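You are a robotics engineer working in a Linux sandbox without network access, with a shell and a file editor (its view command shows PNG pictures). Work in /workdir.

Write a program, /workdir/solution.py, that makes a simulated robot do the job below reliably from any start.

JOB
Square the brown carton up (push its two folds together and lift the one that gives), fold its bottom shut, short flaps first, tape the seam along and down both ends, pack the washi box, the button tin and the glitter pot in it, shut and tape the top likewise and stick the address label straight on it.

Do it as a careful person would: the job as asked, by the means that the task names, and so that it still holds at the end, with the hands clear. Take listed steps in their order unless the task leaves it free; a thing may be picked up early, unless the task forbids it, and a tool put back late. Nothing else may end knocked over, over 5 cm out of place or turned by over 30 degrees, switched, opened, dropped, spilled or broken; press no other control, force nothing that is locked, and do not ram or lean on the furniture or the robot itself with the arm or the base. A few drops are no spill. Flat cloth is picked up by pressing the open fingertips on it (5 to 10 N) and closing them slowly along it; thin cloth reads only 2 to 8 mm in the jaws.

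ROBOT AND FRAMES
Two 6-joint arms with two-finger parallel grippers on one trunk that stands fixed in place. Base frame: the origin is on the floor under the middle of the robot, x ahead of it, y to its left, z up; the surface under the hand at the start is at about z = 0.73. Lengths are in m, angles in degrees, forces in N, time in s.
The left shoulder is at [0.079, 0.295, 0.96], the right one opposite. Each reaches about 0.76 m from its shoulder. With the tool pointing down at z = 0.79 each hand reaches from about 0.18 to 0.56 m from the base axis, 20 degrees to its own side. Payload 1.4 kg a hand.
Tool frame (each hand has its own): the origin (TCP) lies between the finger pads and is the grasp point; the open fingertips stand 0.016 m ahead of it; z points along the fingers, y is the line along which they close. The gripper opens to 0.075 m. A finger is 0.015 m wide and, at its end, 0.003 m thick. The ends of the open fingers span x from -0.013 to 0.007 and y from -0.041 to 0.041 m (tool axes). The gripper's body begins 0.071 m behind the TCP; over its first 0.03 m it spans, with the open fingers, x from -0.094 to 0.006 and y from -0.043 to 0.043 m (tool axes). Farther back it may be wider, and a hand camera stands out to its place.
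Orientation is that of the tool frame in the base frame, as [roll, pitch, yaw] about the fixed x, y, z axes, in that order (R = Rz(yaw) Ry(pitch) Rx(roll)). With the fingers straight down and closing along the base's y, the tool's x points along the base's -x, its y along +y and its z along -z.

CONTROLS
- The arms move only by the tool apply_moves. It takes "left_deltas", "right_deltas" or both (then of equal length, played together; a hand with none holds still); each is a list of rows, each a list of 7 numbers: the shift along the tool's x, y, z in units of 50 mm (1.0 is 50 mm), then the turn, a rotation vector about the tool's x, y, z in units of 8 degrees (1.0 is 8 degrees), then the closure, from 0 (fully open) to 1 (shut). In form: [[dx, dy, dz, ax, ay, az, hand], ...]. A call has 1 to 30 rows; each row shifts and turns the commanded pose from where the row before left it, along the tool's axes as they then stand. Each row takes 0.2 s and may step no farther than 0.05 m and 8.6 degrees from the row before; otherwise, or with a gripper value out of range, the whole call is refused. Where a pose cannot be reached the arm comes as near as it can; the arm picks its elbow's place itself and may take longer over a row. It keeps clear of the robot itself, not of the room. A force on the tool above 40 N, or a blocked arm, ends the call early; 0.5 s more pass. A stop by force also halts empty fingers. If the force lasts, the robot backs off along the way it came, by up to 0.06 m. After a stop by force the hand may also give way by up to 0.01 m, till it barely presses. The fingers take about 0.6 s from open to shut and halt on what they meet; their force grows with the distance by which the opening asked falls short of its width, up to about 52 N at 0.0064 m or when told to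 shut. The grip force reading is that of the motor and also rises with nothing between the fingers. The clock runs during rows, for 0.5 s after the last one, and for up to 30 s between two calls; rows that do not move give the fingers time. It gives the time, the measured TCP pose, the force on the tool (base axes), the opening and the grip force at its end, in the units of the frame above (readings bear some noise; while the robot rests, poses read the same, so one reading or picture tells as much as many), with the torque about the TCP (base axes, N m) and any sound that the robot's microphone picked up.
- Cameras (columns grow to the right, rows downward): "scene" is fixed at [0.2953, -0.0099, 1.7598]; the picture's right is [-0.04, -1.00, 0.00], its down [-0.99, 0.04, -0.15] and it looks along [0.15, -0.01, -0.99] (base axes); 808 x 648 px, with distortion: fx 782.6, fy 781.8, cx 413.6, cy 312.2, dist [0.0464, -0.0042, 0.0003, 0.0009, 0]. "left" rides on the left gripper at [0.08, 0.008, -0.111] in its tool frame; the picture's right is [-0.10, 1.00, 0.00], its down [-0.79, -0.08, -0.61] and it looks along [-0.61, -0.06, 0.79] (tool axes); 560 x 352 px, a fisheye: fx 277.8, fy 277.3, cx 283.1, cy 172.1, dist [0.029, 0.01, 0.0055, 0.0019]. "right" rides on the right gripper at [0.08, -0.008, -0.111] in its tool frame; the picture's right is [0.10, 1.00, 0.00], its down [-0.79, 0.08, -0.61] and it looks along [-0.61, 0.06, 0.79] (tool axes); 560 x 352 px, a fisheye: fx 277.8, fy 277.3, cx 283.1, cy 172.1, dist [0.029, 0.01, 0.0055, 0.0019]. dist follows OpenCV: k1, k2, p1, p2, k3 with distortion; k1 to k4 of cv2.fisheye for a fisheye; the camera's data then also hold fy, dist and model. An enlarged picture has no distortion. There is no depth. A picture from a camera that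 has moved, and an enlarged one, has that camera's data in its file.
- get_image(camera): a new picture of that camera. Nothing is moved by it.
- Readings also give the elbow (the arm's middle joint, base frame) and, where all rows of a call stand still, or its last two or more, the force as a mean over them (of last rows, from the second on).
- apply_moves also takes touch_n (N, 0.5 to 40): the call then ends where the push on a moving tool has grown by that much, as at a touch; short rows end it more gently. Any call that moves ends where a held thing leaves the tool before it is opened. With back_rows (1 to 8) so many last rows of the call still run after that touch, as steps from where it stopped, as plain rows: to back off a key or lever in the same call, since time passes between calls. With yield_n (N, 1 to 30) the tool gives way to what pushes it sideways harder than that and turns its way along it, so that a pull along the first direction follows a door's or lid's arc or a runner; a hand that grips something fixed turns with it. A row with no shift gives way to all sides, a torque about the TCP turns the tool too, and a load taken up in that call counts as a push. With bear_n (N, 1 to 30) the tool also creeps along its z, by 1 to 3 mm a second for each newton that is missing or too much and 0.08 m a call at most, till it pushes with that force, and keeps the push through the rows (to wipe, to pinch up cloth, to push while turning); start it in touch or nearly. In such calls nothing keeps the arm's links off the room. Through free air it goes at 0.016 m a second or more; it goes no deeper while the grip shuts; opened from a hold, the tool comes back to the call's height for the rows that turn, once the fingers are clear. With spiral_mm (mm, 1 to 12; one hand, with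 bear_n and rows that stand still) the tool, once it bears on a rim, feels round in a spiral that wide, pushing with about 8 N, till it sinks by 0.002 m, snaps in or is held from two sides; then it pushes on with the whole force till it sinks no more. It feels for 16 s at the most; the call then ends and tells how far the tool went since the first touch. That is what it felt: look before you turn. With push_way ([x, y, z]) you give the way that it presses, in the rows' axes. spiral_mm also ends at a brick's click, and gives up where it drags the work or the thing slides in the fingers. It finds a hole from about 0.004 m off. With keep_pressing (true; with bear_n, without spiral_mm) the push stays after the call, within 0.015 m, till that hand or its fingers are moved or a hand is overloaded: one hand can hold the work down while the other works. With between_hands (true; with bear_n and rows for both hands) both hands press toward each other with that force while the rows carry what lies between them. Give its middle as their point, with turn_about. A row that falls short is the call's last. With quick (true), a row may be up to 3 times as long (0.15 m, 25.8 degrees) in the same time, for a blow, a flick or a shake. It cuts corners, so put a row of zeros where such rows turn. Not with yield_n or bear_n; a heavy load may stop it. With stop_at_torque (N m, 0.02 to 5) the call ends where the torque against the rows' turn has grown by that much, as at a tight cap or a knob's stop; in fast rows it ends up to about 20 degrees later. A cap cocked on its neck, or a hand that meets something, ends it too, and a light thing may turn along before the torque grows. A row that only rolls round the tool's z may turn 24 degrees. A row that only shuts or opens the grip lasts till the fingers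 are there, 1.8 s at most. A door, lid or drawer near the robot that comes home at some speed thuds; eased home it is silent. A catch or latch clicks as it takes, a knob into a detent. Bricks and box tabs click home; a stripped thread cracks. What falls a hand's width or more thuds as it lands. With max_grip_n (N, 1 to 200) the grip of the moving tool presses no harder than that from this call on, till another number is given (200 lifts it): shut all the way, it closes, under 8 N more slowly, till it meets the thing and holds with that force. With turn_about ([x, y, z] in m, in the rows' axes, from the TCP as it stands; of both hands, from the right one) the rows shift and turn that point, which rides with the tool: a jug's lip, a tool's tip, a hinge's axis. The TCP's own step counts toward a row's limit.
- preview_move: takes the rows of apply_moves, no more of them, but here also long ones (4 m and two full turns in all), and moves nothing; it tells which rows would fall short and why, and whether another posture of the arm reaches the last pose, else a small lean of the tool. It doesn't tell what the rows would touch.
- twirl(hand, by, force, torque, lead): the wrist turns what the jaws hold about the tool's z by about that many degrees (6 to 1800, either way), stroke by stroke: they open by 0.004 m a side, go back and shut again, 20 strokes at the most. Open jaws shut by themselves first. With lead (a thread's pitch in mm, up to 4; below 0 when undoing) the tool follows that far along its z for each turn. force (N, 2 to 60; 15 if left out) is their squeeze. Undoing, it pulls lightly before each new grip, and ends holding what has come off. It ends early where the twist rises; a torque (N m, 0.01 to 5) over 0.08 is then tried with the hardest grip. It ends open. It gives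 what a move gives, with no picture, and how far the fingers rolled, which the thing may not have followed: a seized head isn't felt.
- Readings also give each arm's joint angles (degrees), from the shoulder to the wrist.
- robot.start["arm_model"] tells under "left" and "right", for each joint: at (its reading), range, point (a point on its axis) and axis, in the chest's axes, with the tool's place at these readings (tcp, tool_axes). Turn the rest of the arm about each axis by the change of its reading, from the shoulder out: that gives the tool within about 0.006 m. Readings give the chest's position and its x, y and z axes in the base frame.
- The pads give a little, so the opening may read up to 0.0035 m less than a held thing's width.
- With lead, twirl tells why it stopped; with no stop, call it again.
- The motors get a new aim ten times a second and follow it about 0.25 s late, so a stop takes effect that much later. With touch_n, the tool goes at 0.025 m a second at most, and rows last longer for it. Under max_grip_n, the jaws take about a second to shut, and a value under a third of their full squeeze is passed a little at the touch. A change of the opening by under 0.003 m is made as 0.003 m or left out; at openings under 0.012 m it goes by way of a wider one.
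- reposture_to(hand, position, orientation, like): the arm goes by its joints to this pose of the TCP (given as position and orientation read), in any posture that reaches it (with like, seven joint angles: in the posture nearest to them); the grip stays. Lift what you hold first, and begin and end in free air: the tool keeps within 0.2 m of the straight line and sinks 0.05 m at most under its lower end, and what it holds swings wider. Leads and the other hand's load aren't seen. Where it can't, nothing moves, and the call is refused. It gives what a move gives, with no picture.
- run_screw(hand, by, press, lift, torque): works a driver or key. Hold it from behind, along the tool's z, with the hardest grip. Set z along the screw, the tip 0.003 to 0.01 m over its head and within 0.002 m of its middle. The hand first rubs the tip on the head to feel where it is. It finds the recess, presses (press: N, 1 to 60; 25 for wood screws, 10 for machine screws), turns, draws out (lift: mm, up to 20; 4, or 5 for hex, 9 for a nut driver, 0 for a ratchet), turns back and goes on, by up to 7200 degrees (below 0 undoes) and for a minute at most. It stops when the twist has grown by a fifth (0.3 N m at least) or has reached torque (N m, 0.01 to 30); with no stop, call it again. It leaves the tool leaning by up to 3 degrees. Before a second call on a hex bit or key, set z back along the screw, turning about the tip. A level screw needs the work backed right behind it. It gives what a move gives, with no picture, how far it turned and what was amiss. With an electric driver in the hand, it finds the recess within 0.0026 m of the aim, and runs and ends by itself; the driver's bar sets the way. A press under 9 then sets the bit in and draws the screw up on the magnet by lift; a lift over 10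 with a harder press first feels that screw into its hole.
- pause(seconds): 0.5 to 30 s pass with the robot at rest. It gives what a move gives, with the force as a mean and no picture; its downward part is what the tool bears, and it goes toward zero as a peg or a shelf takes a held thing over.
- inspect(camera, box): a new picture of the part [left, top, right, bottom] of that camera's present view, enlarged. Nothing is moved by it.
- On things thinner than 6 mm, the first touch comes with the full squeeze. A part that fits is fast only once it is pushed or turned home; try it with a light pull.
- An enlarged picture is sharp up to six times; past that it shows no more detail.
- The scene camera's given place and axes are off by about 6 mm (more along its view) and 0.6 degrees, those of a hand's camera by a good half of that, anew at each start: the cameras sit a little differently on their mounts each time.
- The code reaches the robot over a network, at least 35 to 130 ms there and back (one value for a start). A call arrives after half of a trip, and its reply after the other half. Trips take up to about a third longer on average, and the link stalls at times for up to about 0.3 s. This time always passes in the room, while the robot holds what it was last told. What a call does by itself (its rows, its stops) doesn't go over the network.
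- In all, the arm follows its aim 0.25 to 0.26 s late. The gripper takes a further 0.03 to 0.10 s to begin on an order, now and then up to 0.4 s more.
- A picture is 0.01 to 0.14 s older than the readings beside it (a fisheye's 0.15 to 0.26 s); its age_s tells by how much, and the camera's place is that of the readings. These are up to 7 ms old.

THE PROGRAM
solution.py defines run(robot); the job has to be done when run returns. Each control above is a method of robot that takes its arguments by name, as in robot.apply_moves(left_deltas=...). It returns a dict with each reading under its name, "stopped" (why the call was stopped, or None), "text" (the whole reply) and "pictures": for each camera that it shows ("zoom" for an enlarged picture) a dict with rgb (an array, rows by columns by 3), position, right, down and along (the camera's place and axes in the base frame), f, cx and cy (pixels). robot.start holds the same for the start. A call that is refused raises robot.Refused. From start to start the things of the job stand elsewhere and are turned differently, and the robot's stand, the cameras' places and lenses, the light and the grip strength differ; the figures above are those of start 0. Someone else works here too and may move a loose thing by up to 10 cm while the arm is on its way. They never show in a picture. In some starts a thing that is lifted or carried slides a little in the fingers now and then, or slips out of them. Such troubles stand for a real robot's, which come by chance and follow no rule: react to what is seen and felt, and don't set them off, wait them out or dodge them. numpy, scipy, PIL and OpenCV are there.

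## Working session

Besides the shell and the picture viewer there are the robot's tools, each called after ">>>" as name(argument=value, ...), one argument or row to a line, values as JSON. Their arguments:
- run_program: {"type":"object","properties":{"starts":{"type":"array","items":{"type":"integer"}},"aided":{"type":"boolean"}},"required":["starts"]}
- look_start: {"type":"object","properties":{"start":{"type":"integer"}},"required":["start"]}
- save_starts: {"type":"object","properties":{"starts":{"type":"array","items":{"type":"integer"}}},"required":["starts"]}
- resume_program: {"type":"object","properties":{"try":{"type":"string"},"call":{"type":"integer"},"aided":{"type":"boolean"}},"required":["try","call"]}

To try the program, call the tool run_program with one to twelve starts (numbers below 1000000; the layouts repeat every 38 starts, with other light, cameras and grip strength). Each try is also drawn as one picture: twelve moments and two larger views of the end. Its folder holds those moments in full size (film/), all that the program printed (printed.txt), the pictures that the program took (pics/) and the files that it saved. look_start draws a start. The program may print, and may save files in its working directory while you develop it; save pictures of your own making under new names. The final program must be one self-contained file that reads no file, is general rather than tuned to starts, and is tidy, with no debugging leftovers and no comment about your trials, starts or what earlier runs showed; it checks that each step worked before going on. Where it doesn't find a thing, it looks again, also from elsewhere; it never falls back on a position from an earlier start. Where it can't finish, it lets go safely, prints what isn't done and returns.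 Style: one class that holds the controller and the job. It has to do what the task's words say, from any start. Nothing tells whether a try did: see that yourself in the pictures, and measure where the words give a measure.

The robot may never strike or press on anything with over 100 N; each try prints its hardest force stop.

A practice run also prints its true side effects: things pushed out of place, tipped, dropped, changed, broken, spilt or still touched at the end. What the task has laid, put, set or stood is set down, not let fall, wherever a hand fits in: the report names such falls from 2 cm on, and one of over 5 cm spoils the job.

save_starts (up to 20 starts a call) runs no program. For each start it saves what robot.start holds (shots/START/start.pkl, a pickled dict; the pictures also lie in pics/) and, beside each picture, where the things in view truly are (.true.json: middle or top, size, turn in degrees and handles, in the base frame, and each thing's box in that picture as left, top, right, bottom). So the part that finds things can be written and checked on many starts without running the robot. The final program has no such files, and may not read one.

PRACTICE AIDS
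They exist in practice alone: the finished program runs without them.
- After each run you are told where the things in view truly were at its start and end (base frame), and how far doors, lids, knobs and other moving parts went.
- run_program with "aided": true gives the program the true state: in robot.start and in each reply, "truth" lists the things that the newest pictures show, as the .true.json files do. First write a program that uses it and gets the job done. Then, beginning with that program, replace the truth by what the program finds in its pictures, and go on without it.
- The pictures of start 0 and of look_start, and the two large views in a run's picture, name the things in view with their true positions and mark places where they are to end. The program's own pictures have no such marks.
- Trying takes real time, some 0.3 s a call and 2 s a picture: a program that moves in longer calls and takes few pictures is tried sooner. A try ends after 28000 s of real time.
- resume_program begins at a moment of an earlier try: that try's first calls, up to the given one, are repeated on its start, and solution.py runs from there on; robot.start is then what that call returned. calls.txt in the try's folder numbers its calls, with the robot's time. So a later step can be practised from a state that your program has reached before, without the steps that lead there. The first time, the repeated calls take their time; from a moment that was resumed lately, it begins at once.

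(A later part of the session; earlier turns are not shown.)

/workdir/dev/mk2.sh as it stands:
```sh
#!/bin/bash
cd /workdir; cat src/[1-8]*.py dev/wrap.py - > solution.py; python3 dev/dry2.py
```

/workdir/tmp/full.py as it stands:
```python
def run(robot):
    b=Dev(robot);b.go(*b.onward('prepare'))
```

```bash
cd /workdir && cat src/50_tape.py; cat dev/wrap.py; cat dev/dry2.py; cat dev/keep.sh
```

```text
    # The tape gun

    def gun_grasp(self, gun, hold, up=0, back=0):
        """The pose that holds the lying gun by its handle. hold gives the tool's axes in those of the gun."""
        return gun.handle + turn(Z, gun.yaw) @ (GUN_GRIP - back * X) + up * Z, turn(Z, gun.yaw) @ hold

    def best_hold(self, *places, back=0):
        """A hold with which the right hand reaches the gun at each of these places, or None."""
        def worth(hold):
            poses = [self.gun_grasp(place, hold, up, back) for place in places for up in (0, 0.08)]
            return min(min(margin('right', *pose), 500 * clearance(*pose, self.others()), 8) for pose in poses)

        leans = (25, 10, 35, -5, -20, -33, -45)[:7 if back else 5]
        hold = max((turn(Y, -lean) @ turn(Z, roll) @ DOWN for roll in (0, 180) for lean in leans), key=worth)
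        return hold if worth(hold) > 0 else None

    def gun_lies_at(self, place):
        return (np.linalg.norm(self.gun.handle - place.handle) < 0.03 and abs(wrap(self.gun.yaw - place.yaw)) < 12
                and self.gun.stance == place.stance)

    def grip_gun(self, hold, back=0, force=200):
        """Closes the fingers on the gun's handle, so far back from the usual spot."""
        expected = self.gun
        self.closure['right'] = OPEN
        self.travel('right', *self.gun_grasp(expected, hold, 0.08, back))
        self.trim('right')
        seen = fit_gun(self.glance('right'), expected)
        self.gun = seen or expected
        if not (seen and self.gun_lies_at(expected)):
            raise InterruptedError('the tape gun is not where it was')
        self.gun_home = self.gun_home or seen
        self.move(0.015, right=[self.gun_grasp(seen, hold, up, back) for up in (0.05, self.gun_rest.handle[2] - seen.handle[2])])
        self.grip(force, right=SHUT)
        if abs(self.now['right_opening'] - HANDLE_WIDTH) > 0.006:
            self.grip(right=OPEN)
            raise InterruptedError('the fingers missed the handle of the tape gun')

    def take_gun(self, hold):
        self.grip_gun(hold)
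        self.hold, self.load['right'] = hold, (hold.T @ (GUN_MIDDLE - GUN_GRIP), GUN_WEIGHT * Z)
        self.shift(0.015, right=0.05 * Z)

    def skim(self, pose):
        """Carries the gun to a pose by the arm's joints, low over the table and without swinging out to the left."""
        outline = (GUN_OUTLINE - GUN_GRIP) @ self.hold
        way = [tool_pose('right', angles) for angles in np.linspace(*(joints('right', *end)[0] for end in (self.goal['right'], pose)), 7)]
        bounds = np.array([(0, position[1] + (outline @ axes[1]).max(), position[2] + (outline @ axes[2]).min()) for position, axes in way])
        wanted = np.linspace(bounds[0], bounds[-1], 7)
        wanted[1:-1, 1] = np.minimum(bounds[1:-1, 1], wanted[:, 1].max() - 0.015)
        self.sag['right'] = 0 * Z, np.eye(3)
        self.move(0.045, 8, right=[(position + shift, axes) for (position, axes), shift in zip(way, wanted - bounds)][1:])

    def lay_gun(self, place):
        self.pivot['right'] = FINGERTIP * Z
        self.skim(self.gun_grasp(place, self.hold, 0.045))
        self.trim('right')
        self.move(0.008, right=self.gun_grasp(place, self.hold, 0.005))
        self.load['right'] = 0 * Z, 0 * Z
        self.move(0.004, 2, right=self.gun_grasp(place, self.hold))
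        self.grip(right=OPEN)
        self.gun, self.hold = place, None
        self.shift(right=0.12 * Z)

    def turn_gun_over(self, hold):
        """Lifts the gun loosely by the end of its handle till it hangs, and lowers it onto its other side."""
        def propped(nose, angle, up=0):
            return self.gun_grasp(self.gun_rest, other, 0.25 * sin(angle) + up, 0.27 * cos(angle) - nose)

        other = CARRYING_HOLD if hold[0, 0] > 0 else TAPING_HOLD
        self.grip_gun(hold, HANDLE_END, 15)
        position, axes = self.goal['right']
        inward = flat(BASE['right'] - position)
        self.move(0.012, right=(position + 0.29 * Z + inward * max(1 - 0.4 / np.linalg.norm(inward), 0), axes))
        self.swing(right=propped(0.05, 90, 0.04))
        self.wait(2)
        self.move(0.01, right=[propped(*stage) for stage in ((0.05, 90), (0.05, 70), (0.05, 50), (0.07, 35), (0.14, 15), (0.205, 0))])
        self.grip(right=OPEN)
        self.gun = self.gun_rest
        self.lift(0.12, 'right')

    def draw_gun(self):
        """Presses on the gun's roll, and tips the gun over where it stands on edge or else draws it into reach."""
        roll, plate = gun_point(self.gun, GUN_ROLL), -gun_axes(self.gun)[:, 2]
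        if abs(plate[2]) < 0.5:
            by = 0.08 * plate * (1 if roll[0] + 0.15 * plate[0] > self.edge and distance(roll + 0.12 * plate, self.things['leaflet']) else -1)
            self.drag('right', roll + ROLL_RADIUS * Z, by, 0, 5)
        else:
            by = np.array([max(0.36 - self.gun.handle[0], self.edge + 0.08 - roll[0]), -0.6 - self.gun.handle[1], 0])
            self.drag('right', roll + 0.025 * Z, by, 0, 16)
        self.gun = self.gun._replace(handle=self.gun.handle + by)

    def bring_gun(self, place):
        """Sees to it that the gun lies at a place, the right way up."""
        def carry():
            if self.gun.stance == 'flat' and (hold := self.best_hold(self.gun, place)) is not None:
                self.take_gun(hold)
                self.lay_gun(place)
            elif self.gun.stance == 'flipped' and (hold := self.best_hold(self.gun, back=HANDLE_END)) is not None:
                self.turn_gun_over(hold)
            else:
                self.draw_gun()

        def there():
            self.find_gun()
            return self.gun_lies_at(place)

        if not there():
            self.insist('moving the tape gun', carry, there, 10)

    def roller_at(self, across, along, up):
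        """The tool pose that puts the middle of the hanging gun's roller at a point by the seam."""
        gun = turn(Z, self.yaw) @ turn(X, 20) @ axes_from(-X, -Z)
        return self.at(across, along, up) + gun @ (GUN_GRIP - ROLLER), gun @ TAPING_HOLD

    def hold_down(self):
        """Presses both long flaps shut under the open left fingers, and looks how far the carton has swayed."""
        axes = slanting('left', 48, -1, self.yaw) @ turn(Z, 180)
        self.closure['left'] = OPEN
        self.swing(left=tip(self.at(0, 0.07, 0.1), axes), right=PARKED['right'])
        self.move(left=tip(self.at(0, 0.07, 0.06), axes))
        self.trim('left')
        self.move(0.008, left=tip(self.at(0, 0.07, 0.03), axes))
        for force in range(8, 33, 4):
            self.move(0.008, left=(*tip(self.at(0, 0.07, 0), axes), -force * Z))
            if self.now['left_contact_force'][2] > 21:
                break
        self.middle, self.yaw = fit_held_carton(self.look(self.middle, 0.45), self.middle, self.yaw, self.level)

    def roller_reading(self):
        """Where the roller is read to be, from the middle of the carton's rim."""
        return (self.tip_of('right') - self.middle) @ turn(Z, self.yaw)

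    def roll(self, along, up, inward=0, down=0, step=0.005):
        """Takes the roller to a point, pushing with these forces, and steers it back toward its track."""
        push = inward * turn(Z, self.yaw) @ Y - down * Z
        self.move(step, right=(*self.roller_at(self.track + self.steer, along, up), push))
        self.steer += 0.4 * (self.track - self.roller_reading()[0]) * (inward > 0)

    def roll_up_end(self):
        """Rolls up the carton's end and over its edge. Returns where along the seam the roller met the end."""
        end = -HALF_LENGTH - ROLLER_RADIUS
        self.skim(self.roller_at(0, end - 0.05, TABLE + 0.05 - self.level))
        self.move(right=self.roller_at(self.track, end - 0.035, -0.058))
        self.trim('right')
        self.steer = -0.003
        self.roll(end, -0.058, 12, step=0.008)
        self.roll(end, -0.024, 12)
        end = self.roller_reading()[1] - 0.011
        for up in np.arange(-0.014, 0.025, 0.006):
            self.roll(end, up, 9)
            if self.roller_reading()[1] > end + 0.028:
                return end
        raise InterruptedError('the roller did not get over the edge')

    def roll_along_seam(self, end):
        """Presses the roller onto the seam, rolls it back nearly to the edge and then on past the middle."""
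        self.steer = 0.007
        self.roll(end + 0.035, self.roller_reading()[2], step=0.012)
        self.roll(end + 0.035, ROLLER_RADIUS - 0.004, 3, 12, 0.008)
        top = np.clip(self.roller_reading()[2], 0, 0.02) - 0.004
        for along in np.arange(0.027, 0.005, -0.005):
            if self.roller_reading()[1] > end + 0.03:
                self.roll(end + along, top, 3, 12)
        for along in np.linspace(end + 0.06, 0.025, 4):
            self.steer -= 0.003
            self.roll(along, top, 3, 12, 0.007)
            if self.lag('right')[2] < -0.012:
                raise InterruptedError('the roller ran off the carton')

    def tape_half(self):
        """Rolls tape up the right end of the carton and along the seam past the middle, then tears it off."""
        self.hold_down()
        self.take_gun(TAPING_HOLD)
        self.pivot['right'] = TAPING_HOLD.T @ (ROLLER - GUN_GRIP)
        self.roll_along_seam(self.roll_up_end())
        self.move(0.015, right=[(*self.roller_at(0, 0.02, 0.04), 0 * Z), self.roller_at(0, -0.02, 0.1)])
        self.move(right=[self.roller_at(0, -HALF_LENGTH - aside, up) for aside, up in (
            (-0.06, 0.045), (0.03, 0.045), (0.062, 0), (0.062, TABLE + 0.05 - self.level))])
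        self.lay_gun(self.gun_rest)
        self.lift(0.1, 'left')

    def taped_share(self, camera, start, end):
        """How much of a stretch shows tape. It is measured from the carton's right edge: down the end below zero, else along the seam."""
        way = np.arange(start, end, 0.002)
        points = grid(np.arange(-0.06, 0.061, 0.002), np.maximum(way, 0) - HALF_LENGTH, np.minimum(way, 0))
        return tape_cover(camera, self.middle + points @ turn(Z, self.yaw).T)

    def half_taped(self):
        """Whether tape runs without a gap up the right end and along the shut seam to its middle."""
        scene = self.find_carton()
        side = self.peek('right', self.at(0, -HALF_LENGTH, -0.01), self.at(-0.01, -HALF_LENGTH - 0.16, 0.11))
        return (self.taped_share(side, -0.036, 0.026) > 0.92
                and max(self.taped_share(camera, 0.015, HALF_LENGTH) for camera in (side, scene)) > 0.95)

# ---------------------------------------------------------------- dev
import pickle, glob, copy
np.set_printoptions(precision=3,suppress=True,linewidth=220)
Gun.__reduce__=Block.__reduce__=lambda g:(tuple,(list(g),))
class Proxy:
    def __init__(s,robot,dev): s._r=robot;s._d=dev;s.start=robot.start;s.Refused=robot.Refused
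    def __getattr__(s,k):
        f=getattr(s._r,k)
        def call(**kw):
            r=f(**kw);s._d.n+=1;s._d.after(k,kw,r);s._d.save();return r
        return call
SKIP={'robot','now','f','sf','n','start'}
class Dev(Packer):
    aided=True
    def __init__(s,robot,run=None,call=0,old=False):
        s.n=call;ME[:]=[s];s._lf=open('looks.pkl','wb');s.f=open('log.txt','w');s.sf=open('state.pkl','wb');s.truth={};s.watch=True
        for t in robot.start.get('truth',[]): s.truth[t['name']]=t
        Packer.__init__(s,Proxy(robot,s))
        if run:
            f=open(glob.glob(f'/workdir/runs/{run}/state.pkl')[0],'rb');now=s.truth
            if 1:
                try:
                    while True:
                        n,d,r=pickle.load(f)
                        if n==call: s.__dict__.update(d);st=r
                except EOFError: pass
            if hasattr(s,'things'): s.things={n:Block(*q) for n,q in s.things.items()}
            for k in('gun','gun_rest','gun_home'):
                g=getattr(s,k,None)
                if g: setattr(s,k,gun_at(*g[0][:2],*g[1:]))
            s.truth.update(now if type(robot).__name__!='Fake' else {})
            if type(robot).__name__=='Fake': robot.set(s.aim);s.now=dict(robot.r)
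    def save(s):
        pickle.dump((s.n,{k:({n:tuple(q) for n,q in v.items()} if k=='things' else v) for k,v in s.__dict__.items() if k not in SKIP and not k.startswith('_') and not callable(v)},{k:v for k,v in s.now.items() if k not in('pictures','text','truth','arm_model')}),s.sf);s.sf.flush()
    def log(s,*a): print(*a,file=s.f,flush=True)
    def after(s,name,kw,r):
        for t in r.get('truth',[]): s.truth[t['name']]=t
        s._last=r.get('truth',[])
        if name in('get_image','inspect') and not s.fake(): s.note(name,kw,r)
        if name=='reposture_to': return s.log(f'{s.n:3d} {name}',r['text'][:150].replace('\n',' '))
        if name!='apply_moves': return s.log(f'{s.n:3d} {name}',*[v for v in kw.values()])
        import sys
        f=sys._getframe(2)
        while f.f_code.co_name in('play','move','swing','shift','grip','trim','through','lift'): last=f.f_code.co_name;f=f.f_back
        s.now=r
        for h in HANDS:
            if h+'_deltas' not in kw: continue
            p,R=s.pose(h);t=p+R@s.pivot[h];a=s.goal[h]
            s.log(f"{s.n:3d} {r['clock']:.0f} {f.f_code.co_name[:9]}:{last[:2]} {h[0]}",np.round(t*1000).astype(int),'e',np.round((t-a[0]-a[1]@s.pivot[h])*1000).astype(int),np.round(turn_vector(R@a[1].T)).astype(int),'F',np.round(r[h+'_contact_force']).astype(int),'o',round(r[h+'_opening']*1000),'m',round(margin(h,*s.aim[h])),r['stopped'] or '',*[f'{k[:70]}:{str(v)[:90]}' for k,v in r.items() if k not in('stopped','text','clock','truth','pictures','arm_model') and not k.startswith(('left_','right_','chest')) and 'allow' not in k and 'so far' not in k])
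        if s.watch and 'truth' in r: s.angles()
    def angles(s):
        T=s.truth;n=lambda k:round(T.get('brown carton '+k,{}).get('now',-999));t=T.get('brown carton',{})
        line=' '.join(map(str,['      wall',n('left wall'),'B',[n(k+' bottom flap') for k in('left','right','front','back')],'T',[n(k+' top flap') for k in('left','right','front','back')],T.get('brown carton inside',{}).get('top'),t.get('yaw'),t.get('tilt')])).replace(', ',',')
        if line!=getattr(s,'_line',''): s.log(line);s._line=line
    def fake(s): return type(s.robot._r).__name__=='Fake'
    def note(s,name,kw,r):
        import sys
        f=sys._getframe(2);names=[]
        while f and len(names)<6: names.append(f.f_code.co_name);f=f.f_back
        names=[n for n in names if n not in('look','glance','call','after','<lambda>','views','search')]
        pickle.dump(dict(n=s.n,by=names,cam=kw.get('camera'),kind=name,truth=r.get('truth'),all=copy.deepcopy(s.truth),pose={h:s.pose(h) for h in HANDS},opening={h:s.now[h+'_opening'] for h in HANDS},
            **{k:getattr(s,k,None) for k in('middle','yaw','place','gun','level','flaps','hold','wood','eye_error','label')},things={n:tuple(q) for n,q in s.things.items()}),s._lf);s._lf.flush()
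    def true_rim(s,z):
        c=[];T={t['name']:t for t in s._last};ref=s.truth['brown carton inside']['top'] if 'brown carton inside' in T else None
        if 'brown carton inside' in T: t=T['brown carton inside'];c=[(np.array(t['top']),t['yaw'])]
        W={n:np.array(t['centre']) for n,t in T.items() if n=='brown carton' or n.startswith('brown') and(n.endswith('wall') or n.endswith('flap'))}
        if ref is None: ref=np.mean(list(W.values()),0)
        for n,t in T.items():
            if n=='brown carton': yaw=t['yaw'];d=0.0817*turn(Z,yaw)@Y
            elif n.startswith('brown') and n.endswith('wall'):
                v=np.array(t['centre'])-t['pivot'];yaw=np.degrees(np.arctan2(v[1],v[0]));d=turn(Z,yaw)@Y*(0.0817 if 'back' in n else 0.1117);yaw+=0 if 'back' in n else 90
            else: continue
            c.append((min((np.array(t['centre'])+k*d for k in(1,-1)),key=lambda p:np.linalg.norm((p-ref)[:2])),yaw))
        if not c:
            for n,t in T.items():
                if n.endswith('flap') and('front' in n or 'back' in n) and t['pivot'][2]>z-0.02:
                    v=np.array(t['centre'])-t['pivot'];d=unit(v*[1,1,0]);c.append((np.array(t['pivot'])+0.0817*d,np.degrees(np.arctan2(d[1],d[0]))+90))
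        y0=c[0][1];return np.r_[np.mean([p for p,_ in c],0)[:2],z],wrap(y0+np.mean([wrap(y-y0,180) for _,y in c])+90,180)
    def seen(s): return {t['name']:t for t in getattr(s,'_last',[])}
    def find_carton(s,*levels):
        if s.fake():
            s.park();c=s.look();first=not hasattr(s,'level');s.level=levels[-1] if levels else s.level;t=s.truth.get('brown carton',{'centre':[.45,-.1],'yaw':-90})
            if s.level==LYING: s.middle,s.yaw=(np.r_[t['centre'][:2],TABLE],t['yaw']+90) if not hasattr(s,'_slid') else (s._slid,0)
            else: s.middle=np.r_[(s.place if levels==(LYING,UPENDED) else s.things['carton'].top)[:2],s.level]
            s.shear=90;s.flaps=np.array([60,60,60,60.]) if hasattr(s,'_folded') else np.array([60,60,0,0.])*hasattr(s,'_short');s.things['carton']=carton_block(s.middle,s.yaw,s.shear,s.flaps);return c
        c=Packer.find_carton(s,*levels);T=s.seen();e=''
        try:
            if s.level==LYING: t=T['brown carton'];m,y=np.array(t['centre']),t['yaw']+90
            else: m,y=s.true_rim(s.level)
            e=f'err {mm(s.middle-m)[:2]} {wrap(s.yaw-y,180):.1f}'
        except Exception: pass
        s.log('      carton',{LYING:'L',UPENDED:'B',UPRIGHT:'T'}[s.level],mm(s.middle)[:2],round(s.yaw),round(s.shear),s.flaps.astype(int),e);s.angles();return c
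    def slide_flat(s,p): Packer.slide_flat(s,p);s._slid=p
    def fold_near_flap_first(s): Packer.fold_near_flap_first(s);s._folded=1
    def turn_over(s,*a): Packer.turn_over(s,*a);s.__dict__.pop('_folded',0);s.__dict__.pop('_short',0)
    def fold_flaps(s): Packer.fold_flaps(s);setattr(s,'_short' if abs(s.yaw)<45 else '_folded',1)
    def slide(s,place,by):
        a=Packer.slide(s,place,by)
        if s.fake(): s.yaw=wrap(s.yaw+a,180)
        return a
    def calibrate(s):
        Packer.calibrate(s);s.log('      eye',mm(s.eye_error),'edge',s.edge)
        if s.fake(): s.eye_error*=0
    def roll_up_end(s):
        try: return Packer.roll_up_end(s)
        except InterruptedError:
            if s.fake(): return -0.125
            raise
    def insist(s,what,step,*a):
        def st():
            try: step()
            except InterruptedError as e: s.log('      trouble',what,str(e)[:70]);raise
        Packer.insist(s,what,st,*a)
    def half_taped(s):
        COVER.clear();r=Packer.half_taped(s) or s.fake();s.log('      taped',r,COVER,mm(s.track));return r
    def find_label(s):
        if s.fake(): t=s.truth['address label'];s.search=lambda *a:(np.r_[t['centre'][:2],LABEL_HEIGHT],t['yaw'])
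        Packer.find_label(s);t=s.seen().get('address label');s.log('      label',mm(s.label[0])[:2],round(s.label[1]),Q,*(('err',mm(s.label[0]-t['centre']),round(wrap(s.label[1]-t['yaw']),1)) if t else ()))
    def find_thing(s,n):
        if s.fake():
            if not hasattr(s,'place'): t=s.truth[n];s.things[n]=Block(np.r_[t['centre'][:2],MAT+GOODS[n][2]],t['yaw'],GOODS[n])
        else: Packer.find_thing(s,n)
    def is_packed(s,n):
        r=Packer.is_packed(s,n) or s.fake();s.log('      packed',n,r);return r
    def draw_near(s,name,*a):
        s.log('      draw near',name,a[0],mm(s.things[name].top),round(s.things[name].yaw));Packer.draw_near(s,name,*a);s.log('      drawn',mm(s.things[name].top),round(s.things[name].yaw))
        if s.fake(): print('draw',name);print(mm(s.things[name].top))
    def plan_label(s,*a):
        r=Packer.plan_label(s,*a);t=(r[0][0],*map(int,r[0][1:]),mm(r[1])[:2],np.round(r[2]));s.log('      label plan',*t)
        if s.fake(): print('label',*t)
        return r
    def recover(s): s.log('      recover');Packer.recover(s)
    def go(s,*steps):
        try:
            for k in steps: getattr(s,k)() if isinstance(k,str) else k()
            s.park()
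        except (RuntimeError,InterruptedError) as e: print('STOP',str(e)[:100]);s.recover()
        except Exception as e:
            import traceback;s.log(traceback.format_exc());print('CRASH',repr(e)[:150],traceback.extract_tb(e.__traceback__)[-1][1:3])
    def onward(s,first):
        A='prepare open_carton close_bottom turn_carton_over pack_goods close_top stick_label put_gun_back'.split();return A[A.index(first):]
def resume(robot,cases,cls=None):
    """cases: {(run, call): steps(b)}; picks the one whose time agrees with the start."""
    def off(k): return abs(float([l for l in open(f'/workdir/runs/{k[0]}/calls.txt') if l.split()[0]==str(k[1])][0].split()[1])-robot.start['clock'])
    import os
    k=list(cases)[int(os.environ.get('K',0))] if type(robot).__name__=='Fake' else min(cases,key=off)
    b=(cls or Dev)(robot,*k);v=cases[k];b.go(*(v.split() if isinstance(v,str) else v(b)))
mm=lambda v:np.round(np.array(v)*1000).astype(int)
Q=0;COVER=[];ME=[]
def _wrap():
    g=globals();f0,f1,f2,f3=fit_solids,fit_thing,fit_label,tape_cover
    def solids(*a): r=f0(*a);g['Q']=round(float(r[1]),2);return r
    def thing(c,n,near,reach,*a):
        s=ME[0]
        if s.fake(): return s.things[n]
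        b=f1(c,n,near,reach,*a);t=s.seen().get(n);s.log('      thing',n[:6],c.get('model','scene')[:5],b and mm(b.top)[:2],Q,*(('err',b and mm(b.top-t['centre']-GOODS[n][2]/2*Z),b and n[0]=='w' and round(wrap(b.yaw-t['yaw'],180)) or '',t.get('tilt') or '') if t else ()));return b
    def label(c,m,y):
        s=ME[0]
        if s.fake(): return m[0],y
        r=f2(c,m,y);m=m[0];t=s.seen().get('address label');s.log('      LABEL',r and (mm(r[0]-m)[:2],round(r[1]-y,1)),Q,*(('true',mm(t['centre']-m),round(wrap(t['yaw']-y,180),1),t.get('tilt')) if t else ()));return r
    def held(c,m,y,l,f=fit_held_carton):
        s=ME[0]
        if s.fake(): return m,y
        r=f(c,m,y,l);e=''
        try: t=s.true_rim(l);e=f'err {mm(r[0]-t[0])[:2]} {wrap(r[1]-t[1],180):.1f}'
        except Exception: pass
        s.log('      held',mm(r[0]-m)[:2],round(r[1]-y,1),e);return r
    g['fit_held_carton']=held
    def gun(c,e,f=fit_gun):
        s=ME[0]
        if s.fake(): t=s.truth.get('red tape gun',{});return e if s.gun_home else gun_at(*t['handles'][0][:2],t['yaw']) if 'handles' in t else gun_at(0.456,-0.455,-21)
        r=f(c,e);t=s.seen().get('red tape gun',{})
        s.log('      gun',*((r.stance,mm(r.handle)[:2],round(r.yaw)) if r else ('None',)),*((('err',mm(r.handle-t['handles'][0]),round(wrap(r.yaw-t['yaw']))) if r else ('true',mm(t['handles'][0]),t['yaw']))+(t.get('tilt'),) if 'handles' in t else ()))
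        if getattr(s,'cheat',0) and 'handles' in t:
            k=t.get('tilt',0);T=gun_at(*t['handles'][0][:2],t['yaw'],'flat' if k<45 else 'flipped' if k>135 else 'on its nose')
            if not r or np.linalg.norm(r.handle-T.handle)>.04 or abs(wrap(r.yaw-T.yaw))>15 or r.stance[:3]!=T.stance[:3]: s.log('      gun CHEAT');return T
        return r
    g['fit_gun']=gun
    def cover(c,p): r=f3(c,p);COVER.append(round(float(r),2));return r
    g.update(fit_solids=solids,fit_thing=thing,fit_label=label,tape_cover=cover)
_wrap()
import sys,pickle,os
import numpy as np
from scipy.spatial.transform import Rotation as Rot
os.chdir('/workdir/tmp');sys.path.insert(0,'/workdir')
import solution as S
C={};exec(open('/workdir/dev/caps.py').read(),C);DEV=[]
i0=S.Dev.__init__
def init(s,*a,**k):
    i0(s,*a,**k);s.n0=s.n;DEV.append(s)
S.Dev.__init__=init
class Fake:
    g={'left':0,'right':0}
    Refused=ValueError
    def __init__(s):
        s.start=pickle.load(open('/workdir/shots/'+os.environ.get('S','22')+'/start.pkl','rb'));s.r=dict(s.start);s.n=0;s.c={h:(np.array(s.r[h+'_position']),Rot.from_euler('xyz',s.r[h+'_orientation'],degrees=True).as_matrix()) for h in('left','right')}
        import json;s.start['truth']=sum((json.load(open('/workdir/shots/'+os.environ.get('S','22')+f'/pics/000_{k}.true.json'))['things'] for k in('left','right','scene')),[]);s.r.pop('truth',0)
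    def set(s,aim):
        for h,(p,R) in aim.items(): s.c[h]=p,R;s.r[h+'_position']=list(p+[0,0,max(0,0.731-p[2]-0.016*R[2,2])]);s.r[h+'_orientation']=list(Rot.from_matrix(R).as_euler('xyz',degrees=True))
    def apply_moves(s,**k):
        s.n+=1;n=0;W={h:[s.c[h]] for h in s.c}
        for h in('left','right'):
            p,R=s.c[h];worst=9
            for row in k.get(h+'_deltas',[]):
                assert np.linalg.norm(row[:3])<=1 and np.linalg.norm(row[3:6])*8<=8.6,row
                p=p+R@np.array(row[:3])*0.05;R=R@Rot.from_rotvec(np.array(row[3:6])*8,degrees=True).as_matrix()
                m=S.margin(h,p,R);W[h].append((p,R));s.g[h]=row[6]
                if m<worst: worst=m;w=(p,S.joints(h,p,R))
            if worst<-0.3: print('UNREACHABLE call',s.n,h,round(worst,1),w[0],np.round(w[1][0]),round(w[1][1],3))
            n=max(n,len(k.get(h+'_deltas',[])));s.set({h:(p,R)})
        G=[]
        for i in range(n+1):
            l,r=[W[h][min(i,len(W[h])-1)] for h in('left','right')]
            A=C['arm_pts']('left',*l,s.g['left']);B=C['arm_pts']('right',*r,s.g['right'])
            if DEV and DEV[0].load['right'][1].any() and DEV[0].load['right'][0][0]>0: B=B+C['gun_pts'](*r)
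            G.append(C['gap'](A,B))
        if min(G)<0.015: print('close call',s.n+(DEV[0].n0 if DEV else 0),'row',int(np.argmin(G)),'of',n,round(min(G)*1000),'mm')
        s.r['right_opening']=0.022;s.r['stopped']=None;s.r['clock']+=0.6+0.2*n;return dict(s.r)
    def get_image(s,camera): return dict(s.r,pictures=s.start['pictures'])
    def reposture_to(s,hand,position,orientation,like): s.set({hand:(np.array(position),Rot.from_euler('xyz',orientation,degrees=True).as_matrix())});return dict(s.r)
    def pause(s,**k): return dict(s.r)
    def inspect(s,**k): return dict(s.r,pictures={'zoom':s.start['pictures']['scene']})
e0=S.eased
def eased(h,p,R,piv):
    q,Q=e0(h,p,R,piv);k=np.linalg.norm(S.turn_vector(R.T@Q))
    if k>4: print('eased call',f.n+1,h,round(k),np.round(S.joints(h,p,R)[0]),round(S.joints(h,p,R)[1],3))
    return q,Q
S.eased=eased
for k in('catch_fold','raise_fold','take'):
    if hasattr(S.Packer,k): setattr(S.Packer,k,(lambda g:lambda *a:g(*a) or True)(getattr(S.Packer,k)))
f=Fake();S.run(f);print('dry ok',f.n,'calls',round(f.r['clock']),'s')
#!/bin/bash
# copy the pictures and look records of new runs to data/
cd /workdir; mkdir -p data
for d in runs/*; do b=$(basename $d); [ -s $d/looks.pkl ] && [ -d $d/pics ] && [ ! -d data/$b ] && { mkdir data/$b; cp $d/looks.pkl $d/pics/* data/$b/; }; done; du -sh data
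```

```bash
cd /workdir && export OMP_NUM_THREADS=1 && dev/mk2.sh < tmp/full.py | tail -5; printf '\n\ndef run(robot):\n    Packer(robot).work()\n' > src/90_run.py; printf '#!/bin/bash\ncd /workdir; cat src/[1-9]*.py > solution.py; python3 -c "import solution"; python3 -m pyflakes solution.py 2>/dev/null; wc solution.py\n' > dev/final.sh; chmod +x dev/final.sh; dev/final.sh; tail -25 solution.py; df -h /workdir | tail -1
```

```text
eased call 198 right 7 [-36.  83.  14.  98.  51. -36.] 1.037
eased call 198 right 19 [-37.  70.  14. 112.  51. -38.] 1.114
eased call 250 right 10 [-36.  73.  14. 102.  45. -32.] 1.058
label left 0 0 20 -1 [ 470 -150] [215.   1.  70.]
dry ok 456 calls 876 s
  1938  12609 103693 solution.py
        self.find_carton()
        self.arrange(self.place, wrap(HEADING - self.yaw, 180))
        self.fold()
        self.tape()

    def put_gun_back(self):
        self.find_carton()
        self.arrange(self.place, 0)
        self.bring_gun(self.gun_home)

    def work(self):
        steps = [self.prepare, self.open_carton, self.close_bottom, self.turn_carton_over, self.pack_goods, self.close_top,
                 self.stick_label, self.put_gun_back]
        try:
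            while steps:
                steps[0]()
                steps.pop(0)
            self.park()
        except (RuntimeError, InterruptedError, self.robot.Refused) as trouble:
            print(f'Stopped because {trouble}. Not done:', ', '.join(step.__name__.replace('_', ' ') for step in steps))
            self.recover()


def run(robot):
    Packer(robot).work()
/dev/vda        252G   11G   71G  14% /
```

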